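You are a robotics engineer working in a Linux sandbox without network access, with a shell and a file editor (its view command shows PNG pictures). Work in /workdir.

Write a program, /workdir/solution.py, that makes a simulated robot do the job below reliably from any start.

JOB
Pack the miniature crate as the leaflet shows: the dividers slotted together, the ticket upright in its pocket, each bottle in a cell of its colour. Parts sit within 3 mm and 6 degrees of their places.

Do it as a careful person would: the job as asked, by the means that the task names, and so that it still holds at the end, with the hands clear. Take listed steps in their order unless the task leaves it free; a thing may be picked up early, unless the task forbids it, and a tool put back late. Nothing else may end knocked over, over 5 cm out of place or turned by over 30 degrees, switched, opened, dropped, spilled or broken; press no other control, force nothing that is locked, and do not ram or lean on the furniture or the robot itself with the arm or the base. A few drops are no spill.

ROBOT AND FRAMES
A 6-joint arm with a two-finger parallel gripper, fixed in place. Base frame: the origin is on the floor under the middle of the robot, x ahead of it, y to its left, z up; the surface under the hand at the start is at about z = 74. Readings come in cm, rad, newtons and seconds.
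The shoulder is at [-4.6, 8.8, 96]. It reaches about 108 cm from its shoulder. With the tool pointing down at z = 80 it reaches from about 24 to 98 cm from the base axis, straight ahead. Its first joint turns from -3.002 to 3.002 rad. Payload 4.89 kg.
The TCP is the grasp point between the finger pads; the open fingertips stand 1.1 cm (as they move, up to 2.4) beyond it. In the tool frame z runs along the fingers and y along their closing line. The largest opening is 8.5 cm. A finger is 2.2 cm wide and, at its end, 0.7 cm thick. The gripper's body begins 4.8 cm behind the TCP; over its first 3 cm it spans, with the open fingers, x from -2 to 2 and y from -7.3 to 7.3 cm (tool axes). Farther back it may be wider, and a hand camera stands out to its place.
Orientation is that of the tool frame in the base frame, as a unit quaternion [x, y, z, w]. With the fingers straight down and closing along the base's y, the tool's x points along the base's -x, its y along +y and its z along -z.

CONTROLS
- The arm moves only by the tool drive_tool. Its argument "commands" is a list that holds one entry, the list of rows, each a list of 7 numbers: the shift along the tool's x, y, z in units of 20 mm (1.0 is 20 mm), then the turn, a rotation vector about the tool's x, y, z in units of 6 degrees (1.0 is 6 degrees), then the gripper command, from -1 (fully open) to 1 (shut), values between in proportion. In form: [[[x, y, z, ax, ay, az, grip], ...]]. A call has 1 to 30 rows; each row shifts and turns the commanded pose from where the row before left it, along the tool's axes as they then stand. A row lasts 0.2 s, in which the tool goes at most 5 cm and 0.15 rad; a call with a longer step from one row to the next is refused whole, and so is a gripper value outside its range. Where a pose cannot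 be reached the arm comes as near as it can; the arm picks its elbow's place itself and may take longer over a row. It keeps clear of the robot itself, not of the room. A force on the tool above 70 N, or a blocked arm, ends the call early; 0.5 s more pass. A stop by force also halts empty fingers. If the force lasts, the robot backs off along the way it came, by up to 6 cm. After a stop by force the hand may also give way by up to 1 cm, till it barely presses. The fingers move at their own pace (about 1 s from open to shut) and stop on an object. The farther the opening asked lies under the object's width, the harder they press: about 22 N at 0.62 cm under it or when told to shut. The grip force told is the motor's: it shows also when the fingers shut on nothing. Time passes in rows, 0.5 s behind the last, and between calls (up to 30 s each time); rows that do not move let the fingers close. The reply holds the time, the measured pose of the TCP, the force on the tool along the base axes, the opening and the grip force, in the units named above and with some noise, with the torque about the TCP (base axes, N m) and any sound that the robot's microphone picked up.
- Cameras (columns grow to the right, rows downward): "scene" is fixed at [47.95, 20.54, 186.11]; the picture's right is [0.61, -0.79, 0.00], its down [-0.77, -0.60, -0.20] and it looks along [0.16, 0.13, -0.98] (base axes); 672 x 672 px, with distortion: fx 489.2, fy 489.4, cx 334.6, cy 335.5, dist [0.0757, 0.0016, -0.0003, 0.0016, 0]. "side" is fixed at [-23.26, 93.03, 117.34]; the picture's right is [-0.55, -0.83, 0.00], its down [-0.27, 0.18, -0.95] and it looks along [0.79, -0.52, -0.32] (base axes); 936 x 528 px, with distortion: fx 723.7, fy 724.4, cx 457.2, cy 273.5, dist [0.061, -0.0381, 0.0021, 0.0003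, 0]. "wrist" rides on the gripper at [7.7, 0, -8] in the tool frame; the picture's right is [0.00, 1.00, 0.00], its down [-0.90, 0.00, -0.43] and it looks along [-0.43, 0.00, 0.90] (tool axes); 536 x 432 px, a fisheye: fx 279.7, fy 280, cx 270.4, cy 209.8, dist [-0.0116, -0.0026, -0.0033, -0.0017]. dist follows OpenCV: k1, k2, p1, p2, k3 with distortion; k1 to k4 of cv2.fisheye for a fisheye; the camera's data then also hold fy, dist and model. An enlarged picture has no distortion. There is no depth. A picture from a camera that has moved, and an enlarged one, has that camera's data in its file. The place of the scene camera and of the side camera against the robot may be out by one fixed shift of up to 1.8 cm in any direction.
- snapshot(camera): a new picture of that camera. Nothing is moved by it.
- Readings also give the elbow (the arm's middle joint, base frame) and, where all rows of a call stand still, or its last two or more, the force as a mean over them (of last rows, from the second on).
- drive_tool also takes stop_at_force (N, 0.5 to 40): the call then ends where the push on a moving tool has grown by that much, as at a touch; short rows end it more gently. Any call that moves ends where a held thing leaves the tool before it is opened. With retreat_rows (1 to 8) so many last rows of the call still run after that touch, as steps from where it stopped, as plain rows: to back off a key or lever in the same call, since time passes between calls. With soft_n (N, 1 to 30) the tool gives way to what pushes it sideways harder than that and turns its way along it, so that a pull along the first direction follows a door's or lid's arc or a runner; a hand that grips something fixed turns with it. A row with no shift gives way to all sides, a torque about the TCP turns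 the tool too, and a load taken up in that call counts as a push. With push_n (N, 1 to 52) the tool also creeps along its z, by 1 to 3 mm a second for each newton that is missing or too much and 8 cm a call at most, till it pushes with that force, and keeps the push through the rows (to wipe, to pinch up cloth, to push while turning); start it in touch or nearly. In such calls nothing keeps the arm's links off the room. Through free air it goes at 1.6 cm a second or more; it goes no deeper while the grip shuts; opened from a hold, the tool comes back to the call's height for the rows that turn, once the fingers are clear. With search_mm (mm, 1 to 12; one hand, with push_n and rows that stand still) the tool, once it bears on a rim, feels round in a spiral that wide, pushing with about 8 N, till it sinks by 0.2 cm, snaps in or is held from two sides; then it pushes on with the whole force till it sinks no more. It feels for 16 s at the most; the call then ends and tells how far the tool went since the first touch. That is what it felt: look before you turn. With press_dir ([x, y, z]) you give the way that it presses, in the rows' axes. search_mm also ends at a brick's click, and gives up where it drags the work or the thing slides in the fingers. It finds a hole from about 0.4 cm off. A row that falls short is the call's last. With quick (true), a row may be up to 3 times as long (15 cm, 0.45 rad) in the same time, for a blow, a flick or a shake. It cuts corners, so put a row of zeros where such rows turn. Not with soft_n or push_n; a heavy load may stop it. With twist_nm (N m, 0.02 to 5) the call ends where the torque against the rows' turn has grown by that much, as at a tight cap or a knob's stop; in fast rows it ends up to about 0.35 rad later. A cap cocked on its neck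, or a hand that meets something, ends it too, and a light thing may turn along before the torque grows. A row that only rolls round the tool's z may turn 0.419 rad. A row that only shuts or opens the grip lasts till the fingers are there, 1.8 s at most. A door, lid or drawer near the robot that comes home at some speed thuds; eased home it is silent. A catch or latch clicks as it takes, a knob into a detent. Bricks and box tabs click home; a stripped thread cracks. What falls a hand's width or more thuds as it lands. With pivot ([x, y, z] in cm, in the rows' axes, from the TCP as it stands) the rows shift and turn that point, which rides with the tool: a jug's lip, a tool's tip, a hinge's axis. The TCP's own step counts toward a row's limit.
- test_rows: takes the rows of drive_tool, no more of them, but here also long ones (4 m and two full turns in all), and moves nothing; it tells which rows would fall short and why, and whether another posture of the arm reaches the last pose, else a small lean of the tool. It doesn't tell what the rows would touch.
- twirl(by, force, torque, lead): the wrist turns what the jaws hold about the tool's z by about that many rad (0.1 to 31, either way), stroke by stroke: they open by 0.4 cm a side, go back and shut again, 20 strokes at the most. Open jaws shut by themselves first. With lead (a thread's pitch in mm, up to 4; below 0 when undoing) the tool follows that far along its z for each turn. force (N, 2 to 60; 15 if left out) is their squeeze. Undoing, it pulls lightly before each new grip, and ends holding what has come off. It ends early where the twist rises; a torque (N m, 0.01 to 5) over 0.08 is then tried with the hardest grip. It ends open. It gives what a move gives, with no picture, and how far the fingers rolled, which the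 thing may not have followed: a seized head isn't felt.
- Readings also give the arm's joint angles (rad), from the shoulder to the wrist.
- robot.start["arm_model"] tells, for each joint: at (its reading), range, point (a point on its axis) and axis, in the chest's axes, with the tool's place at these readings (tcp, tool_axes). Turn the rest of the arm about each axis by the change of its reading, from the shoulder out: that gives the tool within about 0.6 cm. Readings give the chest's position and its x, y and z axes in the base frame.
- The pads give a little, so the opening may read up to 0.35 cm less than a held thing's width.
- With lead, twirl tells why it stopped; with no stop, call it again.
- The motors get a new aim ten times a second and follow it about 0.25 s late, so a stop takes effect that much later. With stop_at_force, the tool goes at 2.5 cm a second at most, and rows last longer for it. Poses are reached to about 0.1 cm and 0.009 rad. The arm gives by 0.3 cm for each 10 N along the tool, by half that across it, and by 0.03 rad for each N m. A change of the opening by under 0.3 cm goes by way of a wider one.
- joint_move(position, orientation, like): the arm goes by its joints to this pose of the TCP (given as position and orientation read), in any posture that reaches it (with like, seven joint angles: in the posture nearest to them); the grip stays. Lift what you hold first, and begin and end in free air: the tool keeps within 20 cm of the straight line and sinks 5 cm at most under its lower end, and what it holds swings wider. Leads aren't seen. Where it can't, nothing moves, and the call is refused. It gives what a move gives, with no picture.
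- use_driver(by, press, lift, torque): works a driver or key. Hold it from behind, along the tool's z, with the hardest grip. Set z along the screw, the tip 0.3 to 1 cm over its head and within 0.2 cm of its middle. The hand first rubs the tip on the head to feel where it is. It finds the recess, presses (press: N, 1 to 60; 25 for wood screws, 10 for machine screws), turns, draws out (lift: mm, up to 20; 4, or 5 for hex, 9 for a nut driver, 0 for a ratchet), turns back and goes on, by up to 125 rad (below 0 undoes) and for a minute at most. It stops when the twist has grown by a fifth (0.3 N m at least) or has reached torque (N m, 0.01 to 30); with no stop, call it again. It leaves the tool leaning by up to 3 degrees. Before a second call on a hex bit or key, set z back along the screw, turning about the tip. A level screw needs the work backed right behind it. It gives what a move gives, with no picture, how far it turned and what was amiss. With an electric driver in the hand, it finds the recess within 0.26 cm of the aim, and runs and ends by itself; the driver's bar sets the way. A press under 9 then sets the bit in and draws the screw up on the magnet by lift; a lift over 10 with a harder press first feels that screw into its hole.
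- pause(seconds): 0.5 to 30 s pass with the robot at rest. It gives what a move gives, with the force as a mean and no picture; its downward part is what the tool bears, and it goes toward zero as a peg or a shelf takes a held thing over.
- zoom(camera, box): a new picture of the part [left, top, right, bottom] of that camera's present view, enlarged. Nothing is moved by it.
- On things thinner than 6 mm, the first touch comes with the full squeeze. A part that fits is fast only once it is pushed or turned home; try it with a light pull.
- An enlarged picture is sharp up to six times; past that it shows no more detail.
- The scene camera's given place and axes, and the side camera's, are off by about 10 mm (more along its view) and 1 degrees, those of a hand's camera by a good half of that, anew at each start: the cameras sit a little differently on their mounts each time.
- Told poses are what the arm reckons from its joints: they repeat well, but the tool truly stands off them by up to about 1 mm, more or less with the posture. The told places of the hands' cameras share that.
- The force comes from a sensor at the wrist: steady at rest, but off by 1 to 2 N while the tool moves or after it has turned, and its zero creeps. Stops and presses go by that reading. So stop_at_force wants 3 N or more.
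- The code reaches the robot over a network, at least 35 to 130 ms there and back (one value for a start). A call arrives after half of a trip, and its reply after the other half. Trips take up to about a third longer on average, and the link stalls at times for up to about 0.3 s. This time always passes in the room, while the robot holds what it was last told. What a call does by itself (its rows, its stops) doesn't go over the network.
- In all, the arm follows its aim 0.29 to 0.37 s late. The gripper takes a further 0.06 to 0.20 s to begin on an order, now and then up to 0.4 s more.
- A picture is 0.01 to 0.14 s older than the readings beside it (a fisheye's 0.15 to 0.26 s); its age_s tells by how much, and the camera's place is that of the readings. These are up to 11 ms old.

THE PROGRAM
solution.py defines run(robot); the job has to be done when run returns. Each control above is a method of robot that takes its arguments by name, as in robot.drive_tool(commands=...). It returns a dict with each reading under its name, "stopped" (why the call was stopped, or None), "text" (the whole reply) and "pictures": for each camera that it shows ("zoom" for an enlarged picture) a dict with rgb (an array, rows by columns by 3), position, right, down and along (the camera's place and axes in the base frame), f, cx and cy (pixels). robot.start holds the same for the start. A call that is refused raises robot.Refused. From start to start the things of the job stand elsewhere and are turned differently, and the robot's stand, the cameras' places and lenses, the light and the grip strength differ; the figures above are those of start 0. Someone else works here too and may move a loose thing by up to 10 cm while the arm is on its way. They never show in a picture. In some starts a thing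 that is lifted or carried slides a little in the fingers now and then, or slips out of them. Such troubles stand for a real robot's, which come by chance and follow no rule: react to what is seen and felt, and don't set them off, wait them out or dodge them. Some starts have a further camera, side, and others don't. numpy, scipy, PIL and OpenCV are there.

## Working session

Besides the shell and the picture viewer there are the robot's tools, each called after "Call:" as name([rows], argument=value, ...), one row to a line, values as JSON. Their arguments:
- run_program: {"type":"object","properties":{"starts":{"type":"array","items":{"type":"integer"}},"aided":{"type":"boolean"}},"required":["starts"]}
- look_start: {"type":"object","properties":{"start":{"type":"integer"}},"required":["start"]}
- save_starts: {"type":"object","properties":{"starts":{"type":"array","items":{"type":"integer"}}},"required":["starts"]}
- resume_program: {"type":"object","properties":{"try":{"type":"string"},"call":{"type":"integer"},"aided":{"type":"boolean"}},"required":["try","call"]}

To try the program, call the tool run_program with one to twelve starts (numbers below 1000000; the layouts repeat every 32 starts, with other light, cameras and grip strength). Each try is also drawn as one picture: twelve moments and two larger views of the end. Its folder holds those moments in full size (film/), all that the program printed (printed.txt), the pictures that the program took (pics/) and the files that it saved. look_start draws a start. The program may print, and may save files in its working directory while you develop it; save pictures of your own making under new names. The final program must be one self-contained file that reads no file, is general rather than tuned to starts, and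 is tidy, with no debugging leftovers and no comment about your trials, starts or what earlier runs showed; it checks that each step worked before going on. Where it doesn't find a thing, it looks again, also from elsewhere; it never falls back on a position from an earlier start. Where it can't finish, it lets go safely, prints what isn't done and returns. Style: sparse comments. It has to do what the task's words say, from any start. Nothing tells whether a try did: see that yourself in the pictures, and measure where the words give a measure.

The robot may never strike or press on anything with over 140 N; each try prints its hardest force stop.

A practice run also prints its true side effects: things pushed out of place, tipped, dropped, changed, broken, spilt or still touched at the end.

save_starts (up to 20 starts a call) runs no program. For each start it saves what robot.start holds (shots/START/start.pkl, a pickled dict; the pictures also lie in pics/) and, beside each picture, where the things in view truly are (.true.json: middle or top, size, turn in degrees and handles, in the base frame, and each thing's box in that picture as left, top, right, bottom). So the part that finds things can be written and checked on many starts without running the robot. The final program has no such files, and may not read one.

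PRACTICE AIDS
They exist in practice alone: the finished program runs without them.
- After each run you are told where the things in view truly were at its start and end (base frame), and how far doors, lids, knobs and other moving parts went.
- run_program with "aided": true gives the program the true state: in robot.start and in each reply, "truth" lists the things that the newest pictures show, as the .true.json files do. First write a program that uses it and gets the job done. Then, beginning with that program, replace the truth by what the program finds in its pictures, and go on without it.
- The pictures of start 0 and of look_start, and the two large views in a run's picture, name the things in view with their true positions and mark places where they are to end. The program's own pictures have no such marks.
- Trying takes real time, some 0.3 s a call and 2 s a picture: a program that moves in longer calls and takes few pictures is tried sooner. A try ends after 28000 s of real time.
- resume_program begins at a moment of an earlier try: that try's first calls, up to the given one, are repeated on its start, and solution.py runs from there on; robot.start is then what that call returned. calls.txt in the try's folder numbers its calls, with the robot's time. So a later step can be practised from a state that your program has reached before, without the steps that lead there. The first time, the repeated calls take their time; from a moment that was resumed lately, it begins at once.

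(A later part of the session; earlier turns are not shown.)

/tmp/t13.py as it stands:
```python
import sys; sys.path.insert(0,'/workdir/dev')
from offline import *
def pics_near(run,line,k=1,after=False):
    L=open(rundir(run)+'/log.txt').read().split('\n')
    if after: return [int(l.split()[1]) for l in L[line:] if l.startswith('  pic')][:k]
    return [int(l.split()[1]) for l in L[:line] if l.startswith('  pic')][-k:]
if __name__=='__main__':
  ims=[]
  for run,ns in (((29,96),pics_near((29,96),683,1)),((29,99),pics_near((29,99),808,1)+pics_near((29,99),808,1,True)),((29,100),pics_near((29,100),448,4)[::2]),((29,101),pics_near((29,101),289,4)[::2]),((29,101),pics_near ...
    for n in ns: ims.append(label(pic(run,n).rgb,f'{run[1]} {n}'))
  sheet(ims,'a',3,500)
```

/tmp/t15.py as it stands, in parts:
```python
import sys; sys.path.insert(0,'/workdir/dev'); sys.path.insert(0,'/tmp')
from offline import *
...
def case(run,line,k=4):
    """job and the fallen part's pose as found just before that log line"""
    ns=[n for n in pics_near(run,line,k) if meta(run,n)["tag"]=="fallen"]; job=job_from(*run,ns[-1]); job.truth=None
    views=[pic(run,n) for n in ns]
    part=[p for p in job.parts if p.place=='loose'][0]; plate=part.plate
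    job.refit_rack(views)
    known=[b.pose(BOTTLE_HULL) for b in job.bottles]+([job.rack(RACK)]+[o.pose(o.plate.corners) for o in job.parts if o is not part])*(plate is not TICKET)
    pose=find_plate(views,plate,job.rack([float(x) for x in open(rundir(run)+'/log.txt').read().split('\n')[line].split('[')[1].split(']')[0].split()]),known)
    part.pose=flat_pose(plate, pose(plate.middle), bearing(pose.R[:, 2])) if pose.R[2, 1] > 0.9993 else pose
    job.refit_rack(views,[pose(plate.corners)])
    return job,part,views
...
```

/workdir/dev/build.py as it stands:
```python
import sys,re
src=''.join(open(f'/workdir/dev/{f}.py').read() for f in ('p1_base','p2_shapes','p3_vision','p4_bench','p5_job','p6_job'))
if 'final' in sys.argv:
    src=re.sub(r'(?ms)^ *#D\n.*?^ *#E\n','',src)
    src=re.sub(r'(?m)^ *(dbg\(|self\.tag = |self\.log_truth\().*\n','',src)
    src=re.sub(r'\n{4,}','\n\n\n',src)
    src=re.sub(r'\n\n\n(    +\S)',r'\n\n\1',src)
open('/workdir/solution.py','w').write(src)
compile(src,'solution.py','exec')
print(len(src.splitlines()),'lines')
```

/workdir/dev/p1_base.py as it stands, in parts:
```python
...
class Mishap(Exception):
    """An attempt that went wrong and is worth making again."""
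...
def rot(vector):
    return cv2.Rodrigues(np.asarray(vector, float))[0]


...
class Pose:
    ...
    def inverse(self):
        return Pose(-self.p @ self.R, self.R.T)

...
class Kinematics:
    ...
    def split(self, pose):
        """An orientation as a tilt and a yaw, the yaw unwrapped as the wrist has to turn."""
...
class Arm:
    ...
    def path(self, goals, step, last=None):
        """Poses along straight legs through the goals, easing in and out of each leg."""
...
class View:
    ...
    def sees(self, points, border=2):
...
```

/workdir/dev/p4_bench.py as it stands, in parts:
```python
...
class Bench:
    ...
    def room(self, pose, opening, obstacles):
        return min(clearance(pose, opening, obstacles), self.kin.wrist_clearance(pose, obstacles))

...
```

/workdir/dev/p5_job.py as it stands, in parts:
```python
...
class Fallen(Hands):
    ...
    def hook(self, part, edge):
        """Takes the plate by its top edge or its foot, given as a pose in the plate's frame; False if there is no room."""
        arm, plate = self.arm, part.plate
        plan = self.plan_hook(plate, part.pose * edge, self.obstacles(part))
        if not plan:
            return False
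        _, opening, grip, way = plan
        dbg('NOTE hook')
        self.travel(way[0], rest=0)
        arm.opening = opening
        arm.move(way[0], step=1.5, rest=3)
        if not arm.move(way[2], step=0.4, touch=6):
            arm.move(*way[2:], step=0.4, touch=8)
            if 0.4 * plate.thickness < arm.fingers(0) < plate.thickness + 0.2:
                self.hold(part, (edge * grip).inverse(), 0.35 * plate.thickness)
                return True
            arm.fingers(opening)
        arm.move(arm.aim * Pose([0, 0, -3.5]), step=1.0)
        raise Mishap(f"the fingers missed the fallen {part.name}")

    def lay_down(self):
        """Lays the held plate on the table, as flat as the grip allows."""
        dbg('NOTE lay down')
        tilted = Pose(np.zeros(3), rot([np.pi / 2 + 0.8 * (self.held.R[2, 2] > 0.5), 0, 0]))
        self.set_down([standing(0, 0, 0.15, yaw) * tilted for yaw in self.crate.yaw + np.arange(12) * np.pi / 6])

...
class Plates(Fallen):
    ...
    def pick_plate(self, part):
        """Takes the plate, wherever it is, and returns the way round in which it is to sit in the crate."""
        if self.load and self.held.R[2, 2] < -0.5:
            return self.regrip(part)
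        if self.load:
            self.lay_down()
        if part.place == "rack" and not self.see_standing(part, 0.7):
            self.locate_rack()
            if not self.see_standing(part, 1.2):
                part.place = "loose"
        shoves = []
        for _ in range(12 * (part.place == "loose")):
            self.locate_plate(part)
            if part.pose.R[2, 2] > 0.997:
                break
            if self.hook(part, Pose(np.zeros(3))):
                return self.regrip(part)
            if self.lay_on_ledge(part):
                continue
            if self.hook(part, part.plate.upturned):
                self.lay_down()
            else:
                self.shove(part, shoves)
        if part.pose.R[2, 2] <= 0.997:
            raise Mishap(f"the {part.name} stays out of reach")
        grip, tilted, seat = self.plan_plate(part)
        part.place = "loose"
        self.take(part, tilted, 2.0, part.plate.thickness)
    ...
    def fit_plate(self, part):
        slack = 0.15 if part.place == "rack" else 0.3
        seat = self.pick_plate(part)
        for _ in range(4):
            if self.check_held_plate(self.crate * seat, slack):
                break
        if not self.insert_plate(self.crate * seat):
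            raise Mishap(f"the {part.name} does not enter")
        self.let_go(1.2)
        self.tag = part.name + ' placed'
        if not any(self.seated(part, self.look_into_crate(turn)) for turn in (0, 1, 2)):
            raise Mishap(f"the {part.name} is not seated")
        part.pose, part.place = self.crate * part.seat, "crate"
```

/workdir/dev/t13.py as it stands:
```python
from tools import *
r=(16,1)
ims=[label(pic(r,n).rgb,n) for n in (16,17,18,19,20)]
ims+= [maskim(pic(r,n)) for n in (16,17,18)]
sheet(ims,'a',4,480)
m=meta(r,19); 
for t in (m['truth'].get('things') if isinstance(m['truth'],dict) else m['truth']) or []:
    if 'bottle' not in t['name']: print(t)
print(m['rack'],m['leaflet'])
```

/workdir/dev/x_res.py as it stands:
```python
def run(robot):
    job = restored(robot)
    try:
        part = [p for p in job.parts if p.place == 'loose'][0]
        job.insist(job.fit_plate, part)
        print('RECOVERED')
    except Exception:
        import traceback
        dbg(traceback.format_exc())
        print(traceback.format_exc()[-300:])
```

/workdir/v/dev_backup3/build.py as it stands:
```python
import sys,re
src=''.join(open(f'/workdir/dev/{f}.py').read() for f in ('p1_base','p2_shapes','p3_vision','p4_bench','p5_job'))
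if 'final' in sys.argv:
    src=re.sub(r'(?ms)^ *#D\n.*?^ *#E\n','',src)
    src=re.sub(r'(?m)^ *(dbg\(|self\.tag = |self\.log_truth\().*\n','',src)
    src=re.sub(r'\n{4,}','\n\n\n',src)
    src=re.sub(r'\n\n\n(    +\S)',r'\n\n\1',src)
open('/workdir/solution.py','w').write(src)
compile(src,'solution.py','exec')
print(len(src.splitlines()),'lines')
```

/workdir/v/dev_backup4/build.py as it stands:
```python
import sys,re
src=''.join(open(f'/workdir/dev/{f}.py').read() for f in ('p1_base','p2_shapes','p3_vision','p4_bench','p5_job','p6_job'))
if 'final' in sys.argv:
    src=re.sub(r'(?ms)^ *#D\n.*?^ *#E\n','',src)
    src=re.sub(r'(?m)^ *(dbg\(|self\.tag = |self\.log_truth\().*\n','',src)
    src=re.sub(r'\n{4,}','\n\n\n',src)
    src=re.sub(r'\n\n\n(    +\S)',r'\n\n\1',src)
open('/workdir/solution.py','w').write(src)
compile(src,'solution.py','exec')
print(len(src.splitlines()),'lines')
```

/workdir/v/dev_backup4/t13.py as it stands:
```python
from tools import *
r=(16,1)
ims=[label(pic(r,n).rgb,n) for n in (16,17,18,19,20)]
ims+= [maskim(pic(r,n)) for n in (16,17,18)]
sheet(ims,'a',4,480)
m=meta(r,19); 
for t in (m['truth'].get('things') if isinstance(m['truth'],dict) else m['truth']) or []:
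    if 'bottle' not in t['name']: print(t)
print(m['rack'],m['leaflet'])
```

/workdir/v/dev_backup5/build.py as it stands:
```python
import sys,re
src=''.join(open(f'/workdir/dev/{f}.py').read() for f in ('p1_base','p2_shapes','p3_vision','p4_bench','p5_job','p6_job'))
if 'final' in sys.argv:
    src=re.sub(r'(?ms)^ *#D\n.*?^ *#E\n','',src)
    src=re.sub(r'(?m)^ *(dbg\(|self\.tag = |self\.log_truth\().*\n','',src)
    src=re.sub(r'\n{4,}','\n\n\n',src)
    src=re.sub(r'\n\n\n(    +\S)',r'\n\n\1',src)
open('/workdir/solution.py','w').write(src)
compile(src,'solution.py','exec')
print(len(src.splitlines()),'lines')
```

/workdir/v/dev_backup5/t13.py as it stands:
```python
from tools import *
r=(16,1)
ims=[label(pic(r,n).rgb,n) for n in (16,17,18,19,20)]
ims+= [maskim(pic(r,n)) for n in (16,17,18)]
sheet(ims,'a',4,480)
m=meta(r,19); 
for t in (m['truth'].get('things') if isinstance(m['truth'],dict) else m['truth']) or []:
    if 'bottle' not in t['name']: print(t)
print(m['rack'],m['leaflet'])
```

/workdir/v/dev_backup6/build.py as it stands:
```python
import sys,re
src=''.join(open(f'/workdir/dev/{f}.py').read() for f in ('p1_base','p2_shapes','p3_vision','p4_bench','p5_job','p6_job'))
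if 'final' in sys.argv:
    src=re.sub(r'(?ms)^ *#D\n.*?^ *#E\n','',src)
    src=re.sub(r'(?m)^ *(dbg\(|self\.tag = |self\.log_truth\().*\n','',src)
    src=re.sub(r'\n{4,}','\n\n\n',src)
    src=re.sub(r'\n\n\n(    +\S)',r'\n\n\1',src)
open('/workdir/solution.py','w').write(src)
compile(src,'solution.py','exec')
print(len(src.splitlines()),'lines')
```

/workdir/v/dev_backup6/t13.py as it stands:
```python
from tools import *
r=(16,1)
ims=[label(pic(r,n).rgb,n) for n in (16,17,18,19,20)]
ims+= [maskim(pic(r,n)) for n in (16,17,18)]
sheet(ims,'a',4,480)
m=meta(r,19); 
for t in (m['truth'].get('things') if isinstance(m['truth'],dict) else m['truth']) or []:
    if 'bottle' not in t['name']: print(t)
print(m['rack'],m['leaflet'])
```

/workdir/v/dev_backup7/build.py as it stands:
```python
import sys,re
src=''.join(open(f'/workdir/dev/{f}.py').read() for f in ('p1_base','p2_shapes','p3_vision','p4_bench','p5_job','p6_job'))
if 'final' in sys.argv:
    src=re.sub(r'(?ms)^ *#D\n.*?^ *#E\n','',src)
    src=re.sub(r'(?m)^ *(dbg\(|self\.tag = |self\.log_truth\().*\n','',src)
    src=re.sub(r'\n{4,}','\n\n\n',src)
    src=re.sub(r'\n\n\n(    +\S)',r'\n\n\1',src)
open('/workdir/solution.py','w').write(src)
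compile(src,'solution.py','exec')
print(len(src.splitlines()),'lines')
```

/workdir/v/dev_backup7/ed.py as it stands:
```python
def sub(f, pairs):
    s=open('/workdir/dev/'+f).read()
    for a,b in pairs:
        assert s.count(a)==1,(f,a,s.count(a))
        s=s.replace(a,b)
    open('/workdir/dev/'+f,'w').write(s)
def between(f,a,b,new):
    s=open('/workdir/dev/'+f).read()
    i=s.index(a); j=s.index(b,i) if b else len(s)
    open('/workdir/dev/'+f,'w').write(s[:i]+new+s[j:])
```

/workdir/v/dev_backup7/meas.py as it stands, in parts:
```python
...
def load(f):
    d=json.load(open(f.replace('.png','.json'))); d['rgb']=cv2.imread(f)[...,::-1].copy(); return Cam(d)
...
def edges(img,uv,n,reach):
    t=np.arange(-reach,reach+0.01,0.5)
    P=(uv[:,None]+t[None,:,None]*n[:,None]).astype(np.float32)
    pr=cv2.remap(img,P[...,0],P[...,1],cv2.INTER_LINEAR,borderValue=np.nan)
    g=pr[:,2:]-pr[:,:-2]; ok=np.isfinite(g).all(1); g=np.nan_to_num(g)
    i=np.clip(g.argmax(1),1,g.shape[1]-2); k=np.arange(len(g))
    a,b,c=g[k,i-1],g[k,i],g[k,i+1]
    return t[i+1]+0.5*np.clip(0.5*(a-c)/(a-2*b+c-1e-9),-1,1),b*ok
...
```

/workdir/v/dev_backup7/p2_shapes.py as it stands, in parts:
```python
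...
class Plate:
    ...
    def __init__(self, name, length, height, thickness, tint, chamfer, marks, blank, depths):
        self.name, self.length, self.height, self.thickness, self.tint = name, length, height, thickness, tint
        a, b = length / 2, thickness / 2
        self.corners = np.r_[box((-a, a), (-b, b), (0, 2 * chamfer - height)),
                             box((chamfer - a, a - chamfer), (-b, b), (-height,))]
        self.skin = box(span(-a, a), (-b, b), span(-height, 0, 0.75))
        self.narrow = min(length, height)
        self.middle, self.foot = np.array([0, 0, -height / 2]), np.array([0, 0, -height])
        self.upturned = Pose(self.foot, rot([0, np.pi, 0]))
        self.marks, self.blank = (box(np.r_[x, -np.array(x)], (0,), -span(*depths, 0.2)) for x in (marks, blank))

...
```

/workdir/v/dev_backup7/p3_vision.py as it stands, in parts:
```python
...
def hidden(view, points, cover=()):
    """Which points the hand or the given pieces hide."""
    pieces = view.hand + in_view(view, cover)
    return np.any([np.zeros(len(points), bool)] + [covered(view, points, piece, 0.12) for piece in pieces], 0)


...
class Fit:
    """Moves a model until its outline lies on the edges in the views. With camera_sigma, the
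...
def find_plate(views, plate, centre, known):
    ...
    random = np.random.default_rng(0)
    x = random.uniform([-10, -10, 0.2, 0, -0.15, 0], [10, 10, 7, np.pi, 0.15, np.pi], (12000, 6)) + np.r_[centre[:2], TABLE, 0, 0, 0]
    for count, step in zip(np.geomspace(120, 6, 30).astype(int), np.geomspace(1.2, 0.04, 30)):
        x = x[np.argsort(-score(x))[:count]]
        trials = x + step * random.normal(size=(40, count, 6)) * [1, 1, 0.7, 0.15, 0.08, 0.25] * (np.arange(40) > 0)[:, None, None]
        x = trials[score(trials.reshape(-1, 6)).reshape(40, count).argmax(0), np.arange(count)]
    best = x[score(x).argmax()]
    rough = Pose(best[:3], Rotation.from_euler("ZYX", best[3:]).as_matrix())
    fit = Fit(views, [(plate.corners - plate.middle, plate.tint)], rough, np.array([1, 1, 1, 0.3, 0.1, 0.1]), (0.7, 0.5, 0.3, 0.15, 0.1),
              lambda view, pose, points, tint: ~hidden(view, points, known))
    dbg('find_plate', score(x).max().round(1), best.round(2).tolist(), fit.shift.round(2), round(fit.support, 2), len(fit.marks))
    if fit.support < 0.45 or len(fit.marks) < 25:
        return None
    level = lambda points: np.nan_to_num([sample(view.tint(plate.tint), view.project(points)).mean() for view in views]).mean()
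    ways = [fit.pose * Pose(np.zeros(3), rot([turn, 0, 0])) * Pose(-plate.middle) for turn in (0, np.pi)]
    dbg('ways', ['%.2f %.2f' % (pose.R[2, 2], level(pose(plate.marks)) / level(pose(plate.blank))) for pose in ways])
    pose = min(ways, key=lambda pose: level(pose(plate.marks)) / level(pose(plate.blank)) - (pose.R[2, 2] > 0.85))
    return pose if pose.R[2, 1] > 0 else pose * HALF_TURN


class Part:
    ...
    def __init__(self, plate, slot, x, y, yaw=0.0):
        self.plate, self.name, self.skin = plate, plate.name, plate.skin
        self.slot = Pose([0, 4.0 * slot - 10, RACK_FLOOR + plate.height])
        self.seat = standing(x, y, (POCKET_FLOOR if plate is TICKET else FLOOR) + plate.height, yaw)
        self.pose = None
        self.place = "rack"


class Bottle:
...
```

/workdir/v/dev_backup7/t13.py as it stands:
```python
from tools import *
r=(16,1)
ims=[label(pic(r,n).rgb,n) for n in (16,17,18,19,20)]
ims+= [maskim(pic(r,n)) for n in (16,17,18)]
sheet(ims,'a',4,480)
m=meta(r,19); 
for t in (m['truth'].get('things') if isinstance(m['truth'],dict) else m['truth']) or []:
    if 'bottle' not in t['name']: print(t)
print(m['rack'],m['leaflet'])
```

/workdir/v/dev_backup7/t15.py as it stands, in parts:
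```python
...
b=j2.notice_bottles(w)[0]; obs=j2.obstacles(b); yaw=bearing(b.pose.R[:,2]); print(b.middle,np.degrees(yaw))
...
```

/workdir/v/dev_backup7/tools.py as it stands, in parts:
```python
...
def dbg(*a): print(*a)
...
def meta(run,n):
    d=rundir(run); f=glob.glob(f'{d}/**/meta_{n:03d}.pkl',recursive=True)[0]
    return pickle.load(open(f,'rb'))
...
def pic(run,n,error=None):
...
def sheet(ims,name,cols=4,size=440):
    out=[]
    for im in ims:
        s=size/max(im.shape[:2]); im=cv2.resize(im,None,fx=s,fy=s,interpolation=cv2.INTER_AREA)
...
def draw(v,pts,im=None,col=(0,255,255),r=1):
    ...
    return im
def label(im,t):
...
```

View /workdir/v/a.png

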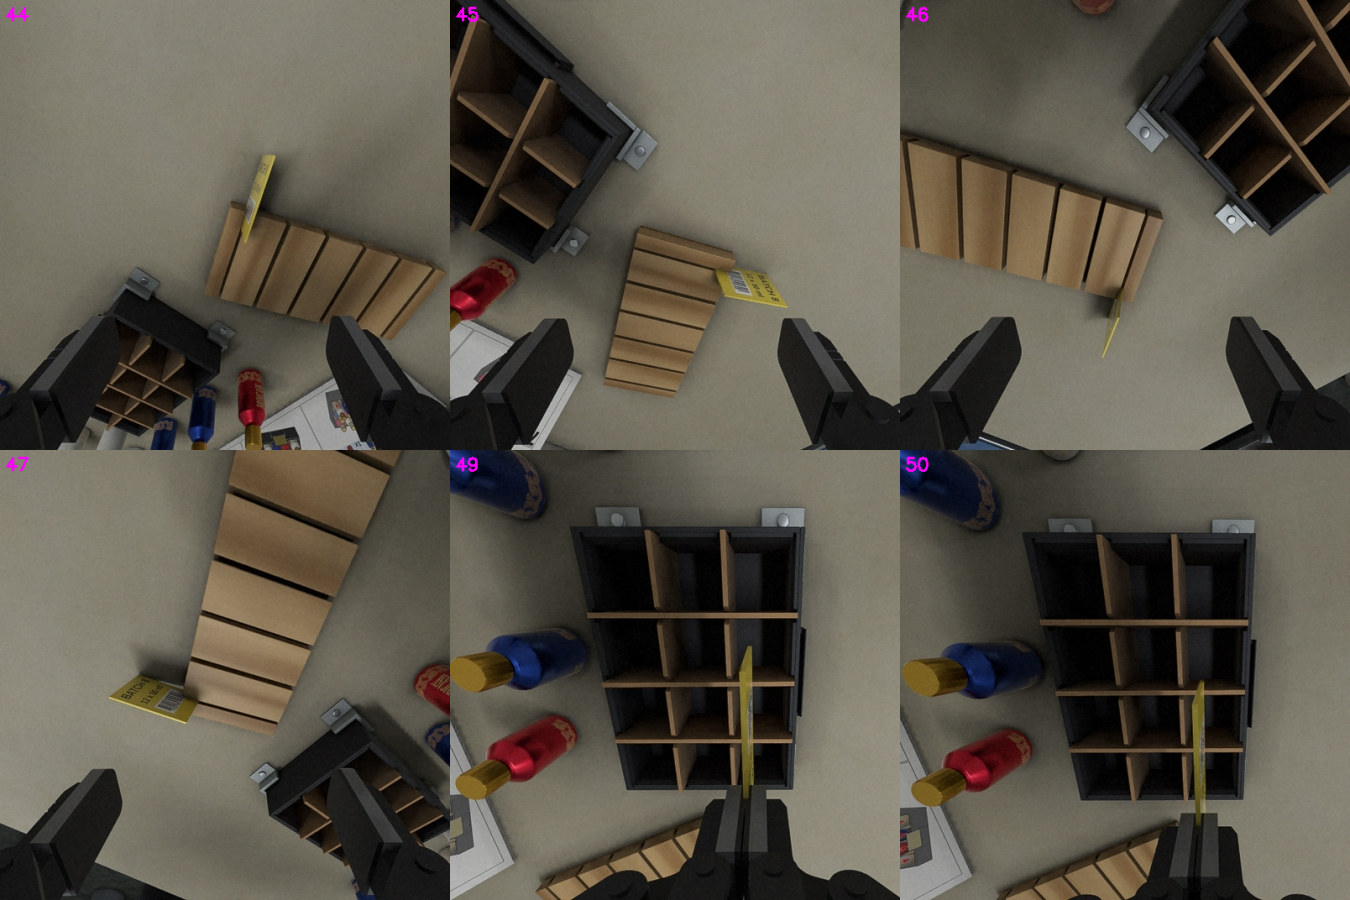

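```bash
cd /workdir/dev; python3 - <<'E'
from ed import *
sub('p2_shapes.py',[('''        self.upturned = Pose(self.foot, rot([0, np.pi, 0]))
''','''        self.edges = [Pose(self.middle, rot([0, turn, 0])) * Pose([0, 0, out])
                      for turn, out in ((0, height / 2), (np.pi, height / 2), (np.pi / 2, a), (-np.pi / 2, a))[:2 + 2 * (length < height)]]
''')])
sub('p3_vision.py',[('''    fit = Fit(views, [(plate.corners - plate.middle, plate.tint)], rough, np.array([1, 1, 1, 0.3, 0.1, 0.1]), (0.7, 0.5, 0.3, 0.15, 0.1),
              lambda view, pose, points, tint: ~hidden(view, points, known))
''','''    fits = [Fit(views, [(plate.corners - plate.middle, plate.tint)], Pose(rough.p, rough.R @ edge.R), np.array([1, 1, 1, 0.3, 0.1, 0.1]),
                (0.7, 0.5, 0.3, 0.15, 0.1), lambda view, pose, points, tint: ~hidden(view, points, known)) for edge in plate.edges[::2]]
    fit = max(fits, key=lambda fit: fit.support)
    dbg('supports', [round(fit.support, 2) for fit in fits])
''')])
sub('p5_job.py',[('''        tilted = Pose(np.zeros(3), rot([np.pi / 2 + 0.8 * (self.held.R[2, 2] > 0.5), 0, 0]))
''','''        inward = self.held.R[2]
        far_edge = max(self.load.plate.edges, key=lambda edge: edge.R[:, 2] @ inward)
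        tilted = Pose(np.zeros(3), rot([np.pi / 2 + 0.8 * (abs(inward[1]) < 0.5), 0, 0])) * far_edge.inverse()
'''),
('''"""Takes the plate by its top edge or its foot, given as a pose in the plate's frame; False if there is no room."""''','''"""Takes the plate by one of its edges; False if there is no room."""'''),
('''            if self.hook(part, Pose(np.zeros(3))):''','''            if self.hook(part, part.plate.edges[0]):'''),
('''            if self.hook(part, part.plate.upturned):''','''            if any(self.hook(part, edge) for edge in part.plate.edges[1:]):'''),
('''        if self.load and self.held.R[2, 2] < -0.5:
''','''        if self.load and self.held.R[2, 2] < -0.5 and part.refusals % 3 < 2:
'''),
('''            raise Mishap(f"the {part.name} does not enter")''','''            part.refusals += 1
            raise Mishap(f"the {part.name} does not enter")'''),
])
sub('p3_vision.py',[('''        self.place = "rack"
''','''        self.place = "rack"
        self.refusals = 0
''')])
E
grep -n upturned *.py
cat > /tmp/t26.py <<'E'
import sys; sys.path.insert(0,'/workdir/dev'); sys.path.insert(0,'/tmp')
from t15 import *
import tools
for d in sorted(glob.glob('/workdir/runs/0[1-3]*_start*')):
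    if not os.path.exists(d+'/log.txt') or not os.path.exists(d+'/pics'): continue
    L=open(d+'/log.txt').read().split('\n'); b=os.path.basename(d); run=(int(b[:3]),int(b.split('start')[1]))
    for i,l in enumerate(L):
        if l.startswith('NOTE found ticket'):
            try:
                job,part,views=case(run,i,4)
                print('==',run,i,l[18:],'|',L[i+1][-20:],'| now slope',np.degrees(np.arcsin(part.pose.R[2,2])).round(),'roll',part.pose.R[2,0].round(2))
            except Exception as e: print('==',run,i,'ERR',repr(e)[:80])
E
python3 /tmp/t26.py | grep -v "^find_plate"
```

```text
supports [np.float64(1.0), np.float64(0.41)]
ways ['0.00 -0.15', '-0.00 0.93']
== (16, 3) 387 [ 0.2 -6.3  2.3] slope 0.0 roll 0.0 | 1] yaw -16.0 tilt 90 | now slope 0.0 roll 0.0
supports [np.float64(0.92), np.float64(0.41)]
ways ['-0.01 -0.29', '0.01 0.94']
== (16, 3) 441 [ 0.3 -6.7  2.3] slope -0.0 roll 0.0 | 1] yaw -16.0 tilt 90 | now slope 0.0 roll 0.0
supports [np.float64(0.92), np.float64(0.4)]
ways ['0.00 0.94', '-0.00 -0.32']
== (16, 3) 495 [ 0.3 -7.   2.3] slope -0.0 roll 0.01 | 2] yaw -16.0 tilt 90 | now slope 0.0 roll 0.0
supports [np.float64(0.92), np.float64(0.37)]
ways ['0.01 -0.30', '-0.01 0.94']
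== (16, 3) 549 [ 0.3 -7.9  2.3] slope 0.0 roll 0.0 | 5] yaw -15.0 tilt 90 | now slope 0.0 roll 0.0
supports [np.float64(0.89), np.float64(0.39)]
ways ['-0.00 -0.28', '0.00 0.95']
== (16, 3) 603 [ 0.3 -8.3  2.3] slope -0.0 roll 0.01 | 2] yaw -16.0 tilt 90 | now slope 0.0 roll 0.0
supports [np.float64(0.89), np.float64(0.42)]
ways ['0.00 0.95', '-0.00 -0.29']
== (16, 3) 657 [  0.5 -10.8   2.3] slope -0.0 roll 0.01 | 2] yaw -15.0 tilt 90 | now slope 0.0 roll 0.0
supports [np.float64(0.97), np.float64(0.44)]
ways ['0.36 -0.16', '-0.36 0.94']
== (16, 3) 711 [  0.6 -14.3   1.2] slope 21.0 roll -0.0 | 2] yaw -16.0 tilt 69 | now slope 21.0 roll -0.0
supports [np.float64(0.94), np.float64(0.39)]
ways ['0.36 -0.16', '-0.36 0.96']
== (16, 3) 741 [  0.6 -14.3   1.2] slope 21.0 roll -0.0 | 3] yaw -16.0 tilt 69 | now slope 21.0 roll 0.0
supports [np.float64(0.95), np.float64(0.39)]
ways ['0.36 -0.18', '-0.36 1.01']
== (16, 3) 771 [  0.6 -14.3   1.2] slope 21.0 roll -0.0 | 3] yaw -16.0 tilt 69 | now slope 21.0 roll -0.0
supports [np.float64(0.99), np.float64(0.41)]
ways ['-0.00 0.94', '0.00 -0.14']
== (16, 3) 801 [  8.1 -15.4   0. ] slope 0.0 roll 0.01 | 6] yaw -17.0 tilt 90 | now slope 0.0 roll 0.0
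supports [np.float64(0.85), np.float64(0.39)]
ways ['-0.00 -0.29', '0.00 0.96']
== (16, 3) 855 [  8.1 -15.6   0. ] slope -0.0 roll 0.02 | 7] yaw -17.0 tilt 90 | now slope 0.0 roll 0.0
supports [np.float64(0.86), np.float64(0.38)]
ways ['-0.00 -0.31', '0.00 0.96']
== (16, 3) 909 [  8.1 -16.    0.1] slope 0.0 roll 0.01 | 4] yaw -17.0 tilt 90 | now slope 0.0 roll 0.0
supports [np.float64(0.85), np.float64(0.44)]
ways ['-0.00 -0.32', '0.00 0.96']
== (16, 3) 963 [  8.1 -16.4   0. ] slope -0.0 roll 0.01 | 7] yaw -17.0 tilt 90 | now slope 0.0 roll 0.0
supports [np.float64(1.0), np.float64(0.47)]
ways ['0.40 0.94', '-0.40 -0.17']
== (16, 9) 383 [ -1.6 -13.7   1.4] slope -23.0 roll 0.0 | ] yaw -25.0 tilt 113 | now slope -24.0 roll 0.0
supports [np.float64(0.91), np.float64(0.4)]
ways ['-0.40 -0.24', '0.40 0.95']
== (16, 9) 413 [ -1.6 -13.7   1.4] slope -23.0 roll -0.0 | ] yaw -25.0 tilt 113 | now slope -23.0 roll -0.0
supports [np.float64(0.94), np.float64(0.4)]
ways ['0.40 0.95', '-0.40 -0.24']
== (16, 9) 443 [ -1.6 -13.7   1.4] slope -24.0 roll 0.0 | ] yaw -25.0 tilt 113 | now slope -24.0 roll 0.0
supports [np.float64(0.9), np.float64(0.4)]
ways ['0.40 0.96', '-0.40 -0.23']
== (16, 9) 473 [ -1.6 -13.7   1.4] slope -24.0 roll -0.0 | ] yaw -25.0 tilt 113 | now slope -23.0 roll -0.0
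supports [np.float64(0.9), np.float64(0.39)]
ways ['0.40 0.95', '-0.40 -0.23']
== (16, 9) 503 [ -1.6 -13.7   1.4] slope -24.0 roll -0.0 | ] yaw -25.0 tilt 113 | now slope -24.0 roll -0.0
supports [np.float64(0.9), np.float64(0.4)]
ways ['0.40 0.95', '-0.40 -0.23']
== (16, 9) 533 [ -1.6 -13.7   1.4] slope -23.0 roll -0.0 | ] yaw -25.0 tilt 113 | now slope -23.0 roll -0.0
supports [np.float64(0.93), np.float64(0.39)]
ways ['0.40 0.94', '-0.40 -0.25']
== (16, 9) 564 [ -1.6 -13.7   1.4] slope -24.0 roll 0.0 | ] yaw -25.0 tilt 113 | now slope -24.0 roll 0.0
supports [np.float64(0.9), np.float64(0.4)]
ways ['0.40 0.96', '-0.40 -0.23']
== (16, 9) 594 [ -1.6 -13.7   1.4] slope -24.0 roll -0.0 | ] yaw -25.0 tilt 113 | now slope -23.0 roll -0.0
supports [np.float64(0.91), np.float64(0.39)]
ways ['-0.40 -0.24', '0.40 0.96']
== (16, 9) 624 [ -1.6 -13.7   1.4] slope -23.0 roll -0.01 | ] yaw -25.0 tilt 113 | now slope -23.0 roll -0.0
supports [np.float64(0.94), np.float64(0.41)]
ways ['0.01 0.95', '-0.01 -0.27']
== (16, 9) 654 [ -1.8 -23.1   0. ] slope -1.0 roll 0.01 | 6] yaw -31.0 tilt 90 | now slope 0.0 roll 0.0
supports [np.float64(0.92), np.float64(0.46)]
ways ['-0.01 0.94', '0.01 -0.18']
== (16, 9) 709 [ -1.5 -20.4   0.1] slope 0.0 roll -0.0 |  ] yaw -30.0 tilt 90 | now slope 0.0 roll 0.0
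supports [np.float64(0.93), np.float64(0.4)]
ways ['-0.00 0.86', '0.00 -0.21']
== (16, 9) 764 [ -1.4 -19.8   0.1] slope 0.0 roll -0.0 | 5] yaw -31.0 tilt 90 | now slope 0.0 roll 0.0
supports [np.float64(0.86), np.float64(0.43)]
ways ['-0.01 0.88', '0.01 -0.21']
== (16, 9) 819 [ -1.3 -19.    0.1] slope 0.0 roll -0.01 |  ] yaw -32.0 tilt 90 | now slope 0.0 roll 0.0
supports [np.float64(0.89), np.float64(0.4)]
ways ['-0.01 0.86', '0.01 -0.21']
== (16, 9) 874 [ -1.4 -18.8   0.1] slope 1.0 roll -0.01 |  ] yaw -31.0 tilt 90 | now slope 0.0 roll 0.0
supports [np.float64(0.87), np.float64(0.44)]
ways ['-0.01 0.88', '0.01 -0.20']
== (16, 9) 929 [ -1.4 -18.2   0.1] slope 1.0 roll -0.0 | 2] yaw -32.0 tilt 90 | now slope 0.0 roll 0.0
supports [np.float64(0.9), np.float64(0.43)]
ways ['-0.01 0.86', '0.01 -0.21']
== (16, 9) 984 [ -1.4 -17.9   0.1] slope 0.0 roll -0.01 | 1] yaw -32.0 tilt 90 | now slope 0.0 roll 0.0
supports [np.float64(0.87), np.float64(0.43)]
ways ['-0.00 0.89', '0.00 -0.21']
== (16, 9) 1039 [ -1.3 -17.3   0.1] slope -0.0 roll -0.01 | 3] yaw -33.0 tilt 90 | now slope 0.0 roll 0.0
supports [np.float64(0.9), np.float64(0.43)]
ways ['-0.00 0.89', '0.00 -0.21']
== (16, 9) 1094 [ -1.2 -16.8   0.1] slope 0.0 roll -0.0 | 1] yaw -33.0 tilt 90 | now slope 0.0 roll 0.0
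supports [np.float64(0.99), np.float64(0.43)]
ways ['-0.01 -0.18', '0.01 0.95']
== (20, 3) 381 [ 0.2 -6.7  2.3] slope -0.0 roll -0.0 | 3] yaw -17.0 tilt 90 | now slope 0.0 roll 0.0
supports [np.float64(0.94), np.float64(0.39)]
ways ['-0.05 0.96', '0.05 -0.24']
== (20, 3) 437 [22.3 -3.8  6.3] slope 3.0 roll -0.31 | 02] yaw 35.0 tilt 87 | now slope 3.0 roll -0.31
supports [np.float64(0.89), np.float64(0.4)]
ways ['0.35 0.93', '-0.35 -0.32']
== (20, 9) 380 [ -2.9 -14.4   1.3] slope -20.0 roll 0.03 | ] yaw -20.0 tilt 110 | now slope -20.0 roll 0.03
supports [np.float64(0.98), np.float64(0.48)]
ways ['-0.00 -0.19', '0.00 0.89']
== (20, 9) 438 [33.5 -3.7  6.5] slope -0.0 roll -0.0 | 02] yaw 44.0 tilt 90 | now slope 0.0 roll 0.0
supports [np.float64(0.93), np.float64(0.37)]
ways ['0.01 1.04', '-0.01 -0.16']
== (21, 6) 387 [  2.  -15.2   0.1] slope -1.0 roll -0.0 | ] yaw -117.0 tilt 90 | now slope 0.0 roll 0.0
supports [np.float64(0.97), np.float64(0.41)]
ways ['0.00 0.85', '-0.00 -0.15']
== (21, 6) 417 [  2.1 -17.    0.1] slope -0.0 roll 0.0 | ] yaw -117.0 tilt 90 | now slope 0.0 roll 0.0
supports [np.float64(0.95), np.float64(0.4)]
ways ['0.00 0.89', '-0.00 -0.15']
== (21, 6) 470 [  2.1 -17.    0.1] slope -0.0 roll 0.0 | ] yaw -117.0 tilt 90 | now slope 0.0 roll 0.0
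supports [np.float64(0.95), np.float64(0.45)]
ways ['-0.00 0.87', '0.00 -0.15']
== (21, 6) 523 [  2.1 -17.    0.1] slope 0.0 roll -0.0 | ] yaw -117.0 tilt 90 | now slope 0.0 roll 0.0
supports [np.float64(0.95), np.float64(0.45)]
ways ['0.00 0.91', '-0.00 -0.15']
== (21, 6) 576 [  2.1 -17.    0.1] slope -0.0 roll 0.0 | ] yaw -117.0 tilt 90 | now slope 0.0 roll 0.0
supports [np.float64(0.96), np.float64(0.45)]
ways ['-0.00 0.89', '0.00 -0.15']
== (21, 6) 629 [  2.1 -17.    0.1] slope 0.0 roll 0.0 | ] yaw -117.0 tilt 90 | now slope 0.0 roll 0.0
supports [np.float64(0.96), np.float64(0.46)]
ways ['0.00 0.87', '-0.00 -0.15']
== (21, 6) 682 [  2.1 -16.9   0.1] slope -0.0 roll 0.0 | ] yaw -117.0 tilt 90 | now slope 0.0 roll 0.0
supports [np.float64(0.96), np.float64(0.41)]
ways ['0.00 0.90', '-0.00 -0.14']
== (21, 6) 735 [  2.1 -16.9   0.1] slope -0.0 roll -0.0 | ] yaw -117.0 tilt 90 | now slope 0.0 roll 0.0
supports [np.float64(0.95), np.float64(0.45)]
ways ['0.00 0.91', '-0.00 -0.15']
== (21, 6) 788 [  2.1 -17.1   0.1] slope 0.0 roll 0.0 | ] yaw -117.0 tilt 90 | now slope 0.0 roll 0.0
supports [np.float64(0.95), np.float64(0.43)]
ways ['0.00 0.91', '-0.00 -0.14']
== (21, 6) 841 [  2.1 -17.1   0. ] slope -0.0 roll -0.0 | ] yaw -117.0 tilt 90 | now slope 0.0 roll 0.0
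supports [np.float64(0.98), np.float64(0.39)]
ways ['0.01 -0.19', '-0.01 0.94']
== (23, 6) 395 [ -2.4 -16.7  -0. ] slope 0.0 roll -0.02 | 1] yaw 151.0 tilt 90 | now slope 0.0 roll 0.0
supports [np.float64(0.98), np.float64(0.42)]
ways ['-0.00 -0.16', '0.00 0.90']
== (23, 6) 445 [ -2.1 -16.7   0. ] slope -0.0 roll -0.0 | 7] yaw 151.0 tilt 90 | now slope 0.0 roll 0.0
supports [np.float64(0.99), np.float64(0.36)]
ways ['-0.00 -0.16', '0.00 0.90']
== (23, 6) 498 [ 29.9 -12.3   6.4] slope -0.0 roll 0.01 | 05] yaw 44.0 tilt 90 | now slope 0.0 roll 0.0
supports [np.float64(0.87), np.float64(0.51)]
ways ['0.00 -0.27', '-0.00 0.94']
== (26, 15) 402 [-9.5 -9.1  0. ] slope 0.0 roll 0.0 | 09] yaw 13.0 tilt 90 | now slope 0.0 roll 0.0
supports [np.float64(0.98), np.float64(0.45)]
ways ['0.00 0.85', '-0.00 -0.21']
== (26, 15) 454 [18.5  3.1  6.5] slope -0.0 roll -0.0 | ] yaw -135.0 tilt 90 | now slope 0.0 roll 0.0
supports [np.float64(0.98), np.float64(0.47)]
ways ['0.83 0.97', '-0.83 -0.04']
== (29, 96) 409 [ 15.7 -16.    2.7] slope -56.0 roll 0.0 | ] yaw 135.0 tilt 145 | now slope -56.0 roll 0.01
supports [np.float64(0.76), np.float64(0.5)]
ways ['0.00 0.67', '-0.00 -0.45']
== (29, 96) 439 [ 18.7 -19.9   0.1] slope -0.0 roll 0.01 | 2] yaw 137.0 tilt 90 | now slope 0.0 roll 0.0
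supports [np.float64(1.0), np.float64(0.35)]
ways ['-0.00 0.92', '0.00 -0.20']
== (29, 96) 495 [13.  -5.3  6.5] slope 0.0 roll -0.0 | 02] yaw 45.0 tilt 90 | now slope 0.0 roll 0.0
supports [np.float64(0.79), np.float64(0.42)]
ways ['0.01 1.06', '-0.01 -0.13']
== (29, 99) 433 [-14.2 -14.2   0.1] slope -0.0 roll -0.0 | 1] yaw 164.0 tilt 90 | now slope 0.0 roll 0.0
supports [np.float64(0.99), np.float64(0.38)]
ways ['0.01 0.93', '-0.01 -0.18']
== (29, 99) 492 [22.1 -4.8  6.5] slope -1.0 roll -0.0 | ] yaw -135.0 tilt 90 | now slope 0.0 roll 0.0
supports [np.float64(0.44), np.float64(0.76)]
ways ['0.13 0.88', '-0.13 0.03']
== (38, 104) 418 [ -7.2 -10.1   2.6] slope 82.0 roll -0.13 | 6] yaw 159.0 tilt 97 | now slope -8.0 roll 0.99
supports [np.float64(0.65), np.float64(0.48)]
ways ['-1.00 0.94', '1.00 -0.03']
== (38, 108) 474 [ -0.1 -10.2   3.9] slope 86.0 roll 0.0 | 01] yaw -19.0 tilt 4 | now slope 86.0 roll 0.0
```

```bash
cd /workdir/dev; python3 - <<'E'
from ed import *
sub('p5_job.py',[('part.refusals % 3 < 2','part.refusals % 4 < 3')])
sub('p3_vision.py',[('- (pose.R[2, 2] > 0.85))','- 0.4 * (pose.R[2, 2] > 0.85))')])
E
grep -h "^ways" ../runs/0[23]*/log.txt | awk '{gsub(/[][\047,]/,""); if ($2>0.85 || $4>0.85) print}' | sort | uniq | head -20; python3 mkr.py 38 104 44 x_res.py
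```

```text
ways -0.99 0.72 0.99 1.02
ways -0.99 1.00 0.99 0.71
ways -1.00 0.98 1.00 0.74
ways -1.00 0.99 1.00 0.84
ways -1.00 0.99 1.00 0.89
ways -1.00 0.99 1.00 0.94
ways -1.00 1.00 1.00 0.70
ways -1.00 1.00 1.00 0.72
ways -1.00 1.00 1.00 0.82
ways -1.00 1.00 1.00 0.85
ways -1.00 1.00 1.00 0.87
ways -1.00 1.00 1.00 0.89
ways -1.00 1.00 1.00 0.92
ways -1.00 1.00 1.00 0.94
ways -1.00 1.00 1.00 0.95
ways -1.00 1.01 1.00 0.67
ways -1.00 1.01 1.00 0.80
ways -1.00 1.01 1.00 0.83
ways -1.00 1.01 1.00 0.88
ways -1.00 1.01 1.00 0.89
resume at call 214
```

Call:
resume_program(try="038_start104", call=214, aided=true)

```text
start 104: the program ran to its end; ended at 542 s after 85 calls; force stops 0; side effects: none; picture: runs/039_start104/film.png
truly, at the start (base frame, cm): long divider middle [28.5, 83.2, 77.6], turned -21.0 degrees; long divider middle [30.0, 86.9, 77.6], turned -21.0 degrees; short divider middle [24.2, 72.0, 77.6], turned -21.0 degrees; short divider middle [25.6, 75.7, 77.6], turned -21.0 degrees; short divider middle [27.1, 79.5, 77.6], turned -21.0 degrees; batch ticket middle [22.8, 68.4, 77.9], turned -21.0 degrees; round red miniature middle [68.2, 24.6, 78.9], turned 72.0 degrees; round blue miniature middle [73.5, 38.4, 78.9], turned 109.0 degrees; round white miniature middle [55.2, 40.3, 78.9], turned 0.0 degrees; round red miniature middle [43.2, 69.7, 78.9], turned -134.0 degrees; round blue miniature middle [42.7, 32.8, 78.9], turned -23.0 degrees; round white miniature middle [74.8, 50.8, 78.9], turned -9.0 degrees; round red miniature middle [61.3, 36.5, 78.9], turned -148.0 degrees; round blue miniature middle [46.4, 62.8, 78.9], turned 140.0 degrees; round white miniature middle [52.0, 48.4, 78.9], turned -18.0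 degrees; round red miniature middle [67.2, 41.4, 78.9], turned -22.0 degrees
truly, at the end (base frame, cm): long divider middle [35.7, 54.0, 77.4], turned -45.0 degrees; long divider middle [38.6, 56.9, 77.4], turned -45.0 degrees; short divider middle [34.2, 58.2, 77.4], turned 45.0 degrees; short divider middle [40.0, 52.4, 77.4], turned 45.0 degrees; short divider middle [37.1, 55.4, 77.4], turned 45.0 degrees; batch ticket middle [32.3, 50.5, 78.7], turned 136.0 degrees; round red miniature middle [68.2, 24.6, 78.9], turned 72.0 degrees; round blue miniature middle [73.5, 38.4, 78.9], turned 109.0 degrees; round white miniature middle [55.2, 40.3, 78.9], turned 0.0 degrees; round red miniature middle [43.2, 69.7, 78.9], turned -134.0 degrees; round blue miniature middle [42.7, 32.8, 78.9], turned -23.0 degrees; round white miniature middle [74.8, 50.8, 78.9], turned -9.0 degrees; round red miniature middle [61.3, 36.5, 78.9], turned -148.0 degrees; round blue miniature middle [46.4, 62.8, 78.9], turned 140.0 degrees; round white miniature middle [52.0, 48.4, 78.9], turned -18.0 degrees; round red miniature middle [67.2, 41.4, 78.9], turned -22.0 degrees
RECOVERED
```

```bash
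cd /workdir/dev; grep -n -E "^(NOTE|MISHAP|seated|    truth batch)" ../runs/039_start104/log.txt | cut -c1-150; rm -rf ../v/dev_backup8; mkdir ../v/dev_backup8; cp *.py ../v/dev_backup8/; python3 build.py; df -h /workdir | tail -1; du -sh /workdir/runs
```

```text
22:NOTE found ticket [ -6.8 -10.    3.2] slope -8.0 roll 0.99
23:    truth batch ticket [16.6, 71.0, 77.2] off [-0.09 -0.01  0.03] yaw 159.0 tilt 97
26:NOTE hook
33:NOTE lay down
62:NOTE found ticket [ 13.3 -33.2   0.1] slope -0.0 roll 0.0
63:    truth batch ticket [27.1, 42.2, 74.1] off [-0.12  0.01  0.02] yaw -76.0 tilt 90
86:NOTE pinch; ledge [ 11.2 -14.3   6.5] [-7.4  0.   6.5]
121:NOTE found ticket [ 11.3 -14.2   6.5] slope -0.0 roll 0.0
122:    truth batch ticket [32.0, 60.7, 80.5] off [-0.05 -0.03  0.02] yaw -135.0 tilt 90
125:NOTE hook
139:NOTE regrip 0.38
148:    truth batch ticket [34.2, 53.4, 90.1] off [-0.08 -0.07 -0.01] yaw 135.0 tilt 0
181:seated ticket [ 0.07  -0.036  0.02   0.     0.022  0.004] 1.0 1.0
182:    truth batch ticket [32.3, 50.5, 78.7] off [-0.12 -0.08  0.  ] yaw 136.0 tilt 0
1913 lines
/dev/vda        252G  4.8G   77G   6% /
3.3G	/workdir/runs
```

```bash
cd /workdir/runs; for s in 102 105 109; do echo == $s; grep -n -B4 "MISHAP.*not where it was" 038_start$s/log.txt | grep -v "^.*route\|^--" | cut -c1-170; grep -n -E "^(NOTE|MISHAP)" 038_start$s/log.txt | tail -9 | cut -c1-120; done
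```

```text
== 102
641-  pic 61 wrist bottle hover call 350
642-bottles seen 1 known 10 packed 5
643-  pic 62 wrist bottle hover call 351
644-bottles seen 1 known 9 packed 5
645:MISHAP the white bottle is not where it was call 351
729-  pic 71 wrist bottle hover call 406
730-bottles seen 1 known 5 packed 8
731-  pic 72 wrist bottle hover call 407
732-bottles seen 3 known 5 packed 8
733:MISHAP the white bottle is not where it was call 407
263:NOTE found short divider [-3.2 -0.   4.3] slope 46.0 roll 0.01
267:NOTE hook
282:NOTE regrip 0.0
608:NOTE INJECT blue bottle 0.93 0.35 call 330
610:MISHAP injected call 331
616:NOTE strays 0 0
645:MISHAP the white bottle is not where it was call 351
693:NOTE stand up 45.0 3.6399999999999997 roll 0.0
733:MISHAP the white bottle is not where it was call 407
== 105
1012-  pic 112 wrist bottle hover call 547
1013-bottles seen 0 known 2 packed 10
1014-  pic 113 wrist bottle hover call 548
1015-bottles seen 0 known 2 packed 10
1016:MISHAP the blue bottle is not where it was call 548
542:NOTE pinch; ledge [33.5 -3.9  6.6] [7.7 0.  6.6]
575:NOTE found short divider [33.4 -3.8  6.5] slope -0.0 roll 0.0
579:NOTE hook
592:NOTE regrip 0.57
775:MISHAP it slipped out of the fingers call 397
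781:NOTE strays 0 0
839:MISHAP it slipped out of the fingers call 435
845:NOTE strays 0 0
1016:MISHAP the blue bottle is not where it was call 548
== 109
545-  pic 59 wrist bottle hover call 297
546-bottles seen 1 known 10 packed 2
547-  pic 60 wrist bottle hover call 298
548-bottles seen 3 known 10 packed 2
549:MISHAP the white bottle is not where it was call 298
571-  pic 63 wrist bottle hover call 314
572-bottles seen 0 known 9 packed 3
573-  pic 64 wrist bottle hover call 315
574-bottles seen 2 known 9 packed 3
575:MISHAP the red bottle is not where it was call 315
329:NOTE INJECT short divider 0 0 call 177
331:MISHAP injected call 178
349:NOTE found short divider [ 0.  -6.   3.6] slope 90.0 roll 0.0
513:NOTE INJECT white bottle 1.0 0.35 call 277
515:MISHAP injected call 278
521:NOTE strays 0 0
529:NOTE stand up 45.0 5.2 roll 0.0
549:MISHAP the white bottle is not where it was call 298
575:MISHAP the red bottle is not where it was call 315
```

```bash
cd /workdir/dev; cat > /tmp/t25.py <<'E'
import sys; sys.path.insert(0,'/workdir/dev'); sys.path.insert(0,'/tmp')
from t13 import *
ims=[]
for run,n in (((38,102),61),((38,102),71),((38,105),112),((38,109),59),((38,109),63)):
    for k in (n,n+1):
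        v=pic(run,k); pts=np.array([Pose(*p)([0,0,9.8]) for c,p in meta(run,n)['bottles']])
        pts=pts[v.sees(pts)]
        ims.append(label(draw(v,pts,r=5),f'{run[1]} {k}'))
sheet(ims,'a',4,400)
E
python3 /tmp/t25.py; sed -n 1008,1040p ../runs/038_start105/log.txt | cut -c1-150
```

```text
  pic 111 wrist bottle placed call 545
    truth round red miniature [43.4, 50.5, 79.3] off [ 0.   -0.19 -0.  ] yaw 122.0 tilt 0
route 0 3.0
move [87.5  31.22 89.38] miss [ 0.01 -0.02 -0.16] [-0.003  0.003  0.002] F [-0.1 -0.6  0.5  9.  -3.  -2. ] w 8.52 0.0 t 1142.0   
  pic 112 wrist bottle hover call 547
bottles seen 0 known 2 packed 10
  pic 113 wrist bottle hover call 548
bottles seen 0 known 2 packed 10
MISHAP the blue bottle is not where it was call 548
move [87.51 31.21 89.27] miss [-0.01  0.   -0.04] [-0.002  0.001  0.001] F [-0.1 -0.4  0.1  5.  -3.  -2. ] w 8.52 0.1 t 1143.3   
route 0 3.0
move [90.67 49.   89.96] miss [-0.02  0.07  0.  ] [0.001 0.002 0.   ] F [ -1.4   2.5  -3.4 -32.  -44.   -9. ] w 6.0 0.1 t 1149.2   
  pic 114 wrist bottle hover call 551
bottles seen 1 known 2 packed 10
fit 0.82 [ 0.05 -0.    0.    0.    0.    0.  ] 0.89 moved [0.4 0.4 0. ]
move [91.02 49.39 87.57] miss [ 0.01 -0.02  0.06] [0.001 0.002 0.   ] F [ -0.6   3.6  -3.1 -53.  -27.  -18. ] w 3.6 0.2 t 1150.6   
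move [91.02 49.39 83.97] miss [-0.   -0.02 -0.1 ] [0.    0.002 0.002] F [ 0.4 -0.9 -0.3 12.   4.   5. ] w 3.6 0.0 t 1153.0  6 
fingers 0 -> 1.88 26.6 F [-0.2 -0.5 -0.7  5.  -7.   2. ] t 1154.4   HELD round white miniature [-31.47  -8.1   -8.64] tilt 0 z [74.0, 83.8]
route 0 3.0
move [45.87 48.17 96.7 ] miss [-0.09 -0.08 -0.08] [ 0.001 -0.    -0.005] F [ 0.4 -0.8 -0.8 12.   4.   1. ] w 1.88 26.8 t 1160.2    HELD round red mini
move [45.87 48.17 92.27] miss [0.01 0.02 0.01] [-0.001  0.     0.002] F [ 0.  -0.8  0.  14.   2.   2. ] w 1.88 26.6 t 1162.3    HELD round red miniatu
move [45.87 48.17 88.87] miss [0.05 0.02 0.06] [-0.001  0.     0.002] F [-0.1  0.5 -0.6 -6.   0.  -2. ] w 1.88 26.4 t 1165.9  5  HELD round red miniat
move [45.87 48.17 84.12] miss [-0.03  0.06  0.14] [-0.001  0.     0.002] F [ 0.9 -0.3  1.6  5.  10.  -2. ] w 1.88 26.2 t 1168.9  6  HELD round red min
gap -0.009987472330877267
fingers 2.7 -> 2.71 0.1 F [ 0.2 -0.5  0.4 12.  -7.   7. ] t 1170.1  
move [45.87 48.17 88.12] miss [-0.03  0.05  0.05] [0.    0.002 0.002] F [ 1.   0.1 -0.4 -4.   9.  -5. ] w 2.71 0.2 t 1171.8   
move [45.87 48.17 91.12] miss [-0.02  0.05  0.09] [0.    0.002 0.002] F [-0.1 -0.2 -0.8 -6.  -4.  -1. ] w 6.0 0.1 t 1173.2   
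  pic 115 wrist bottle placed call 562
route 0 3.0
move [58.68 57.59 89.67] miss [-0.01  0.   -0.01] [-0.004 -0.002 -0.001] F [ 0.4 -2.   0.  38.  17.   1. ] w 6.0 0.0 t 1176.0   
  pic 116 wrist bottle hover call 564
bottles seen 1 known 1 packed 11
fit 0.93 [ 0.02 -0.05  0.    0.    0.    0.  ] 0.63 moved [0.1 0.2 0. ]
```

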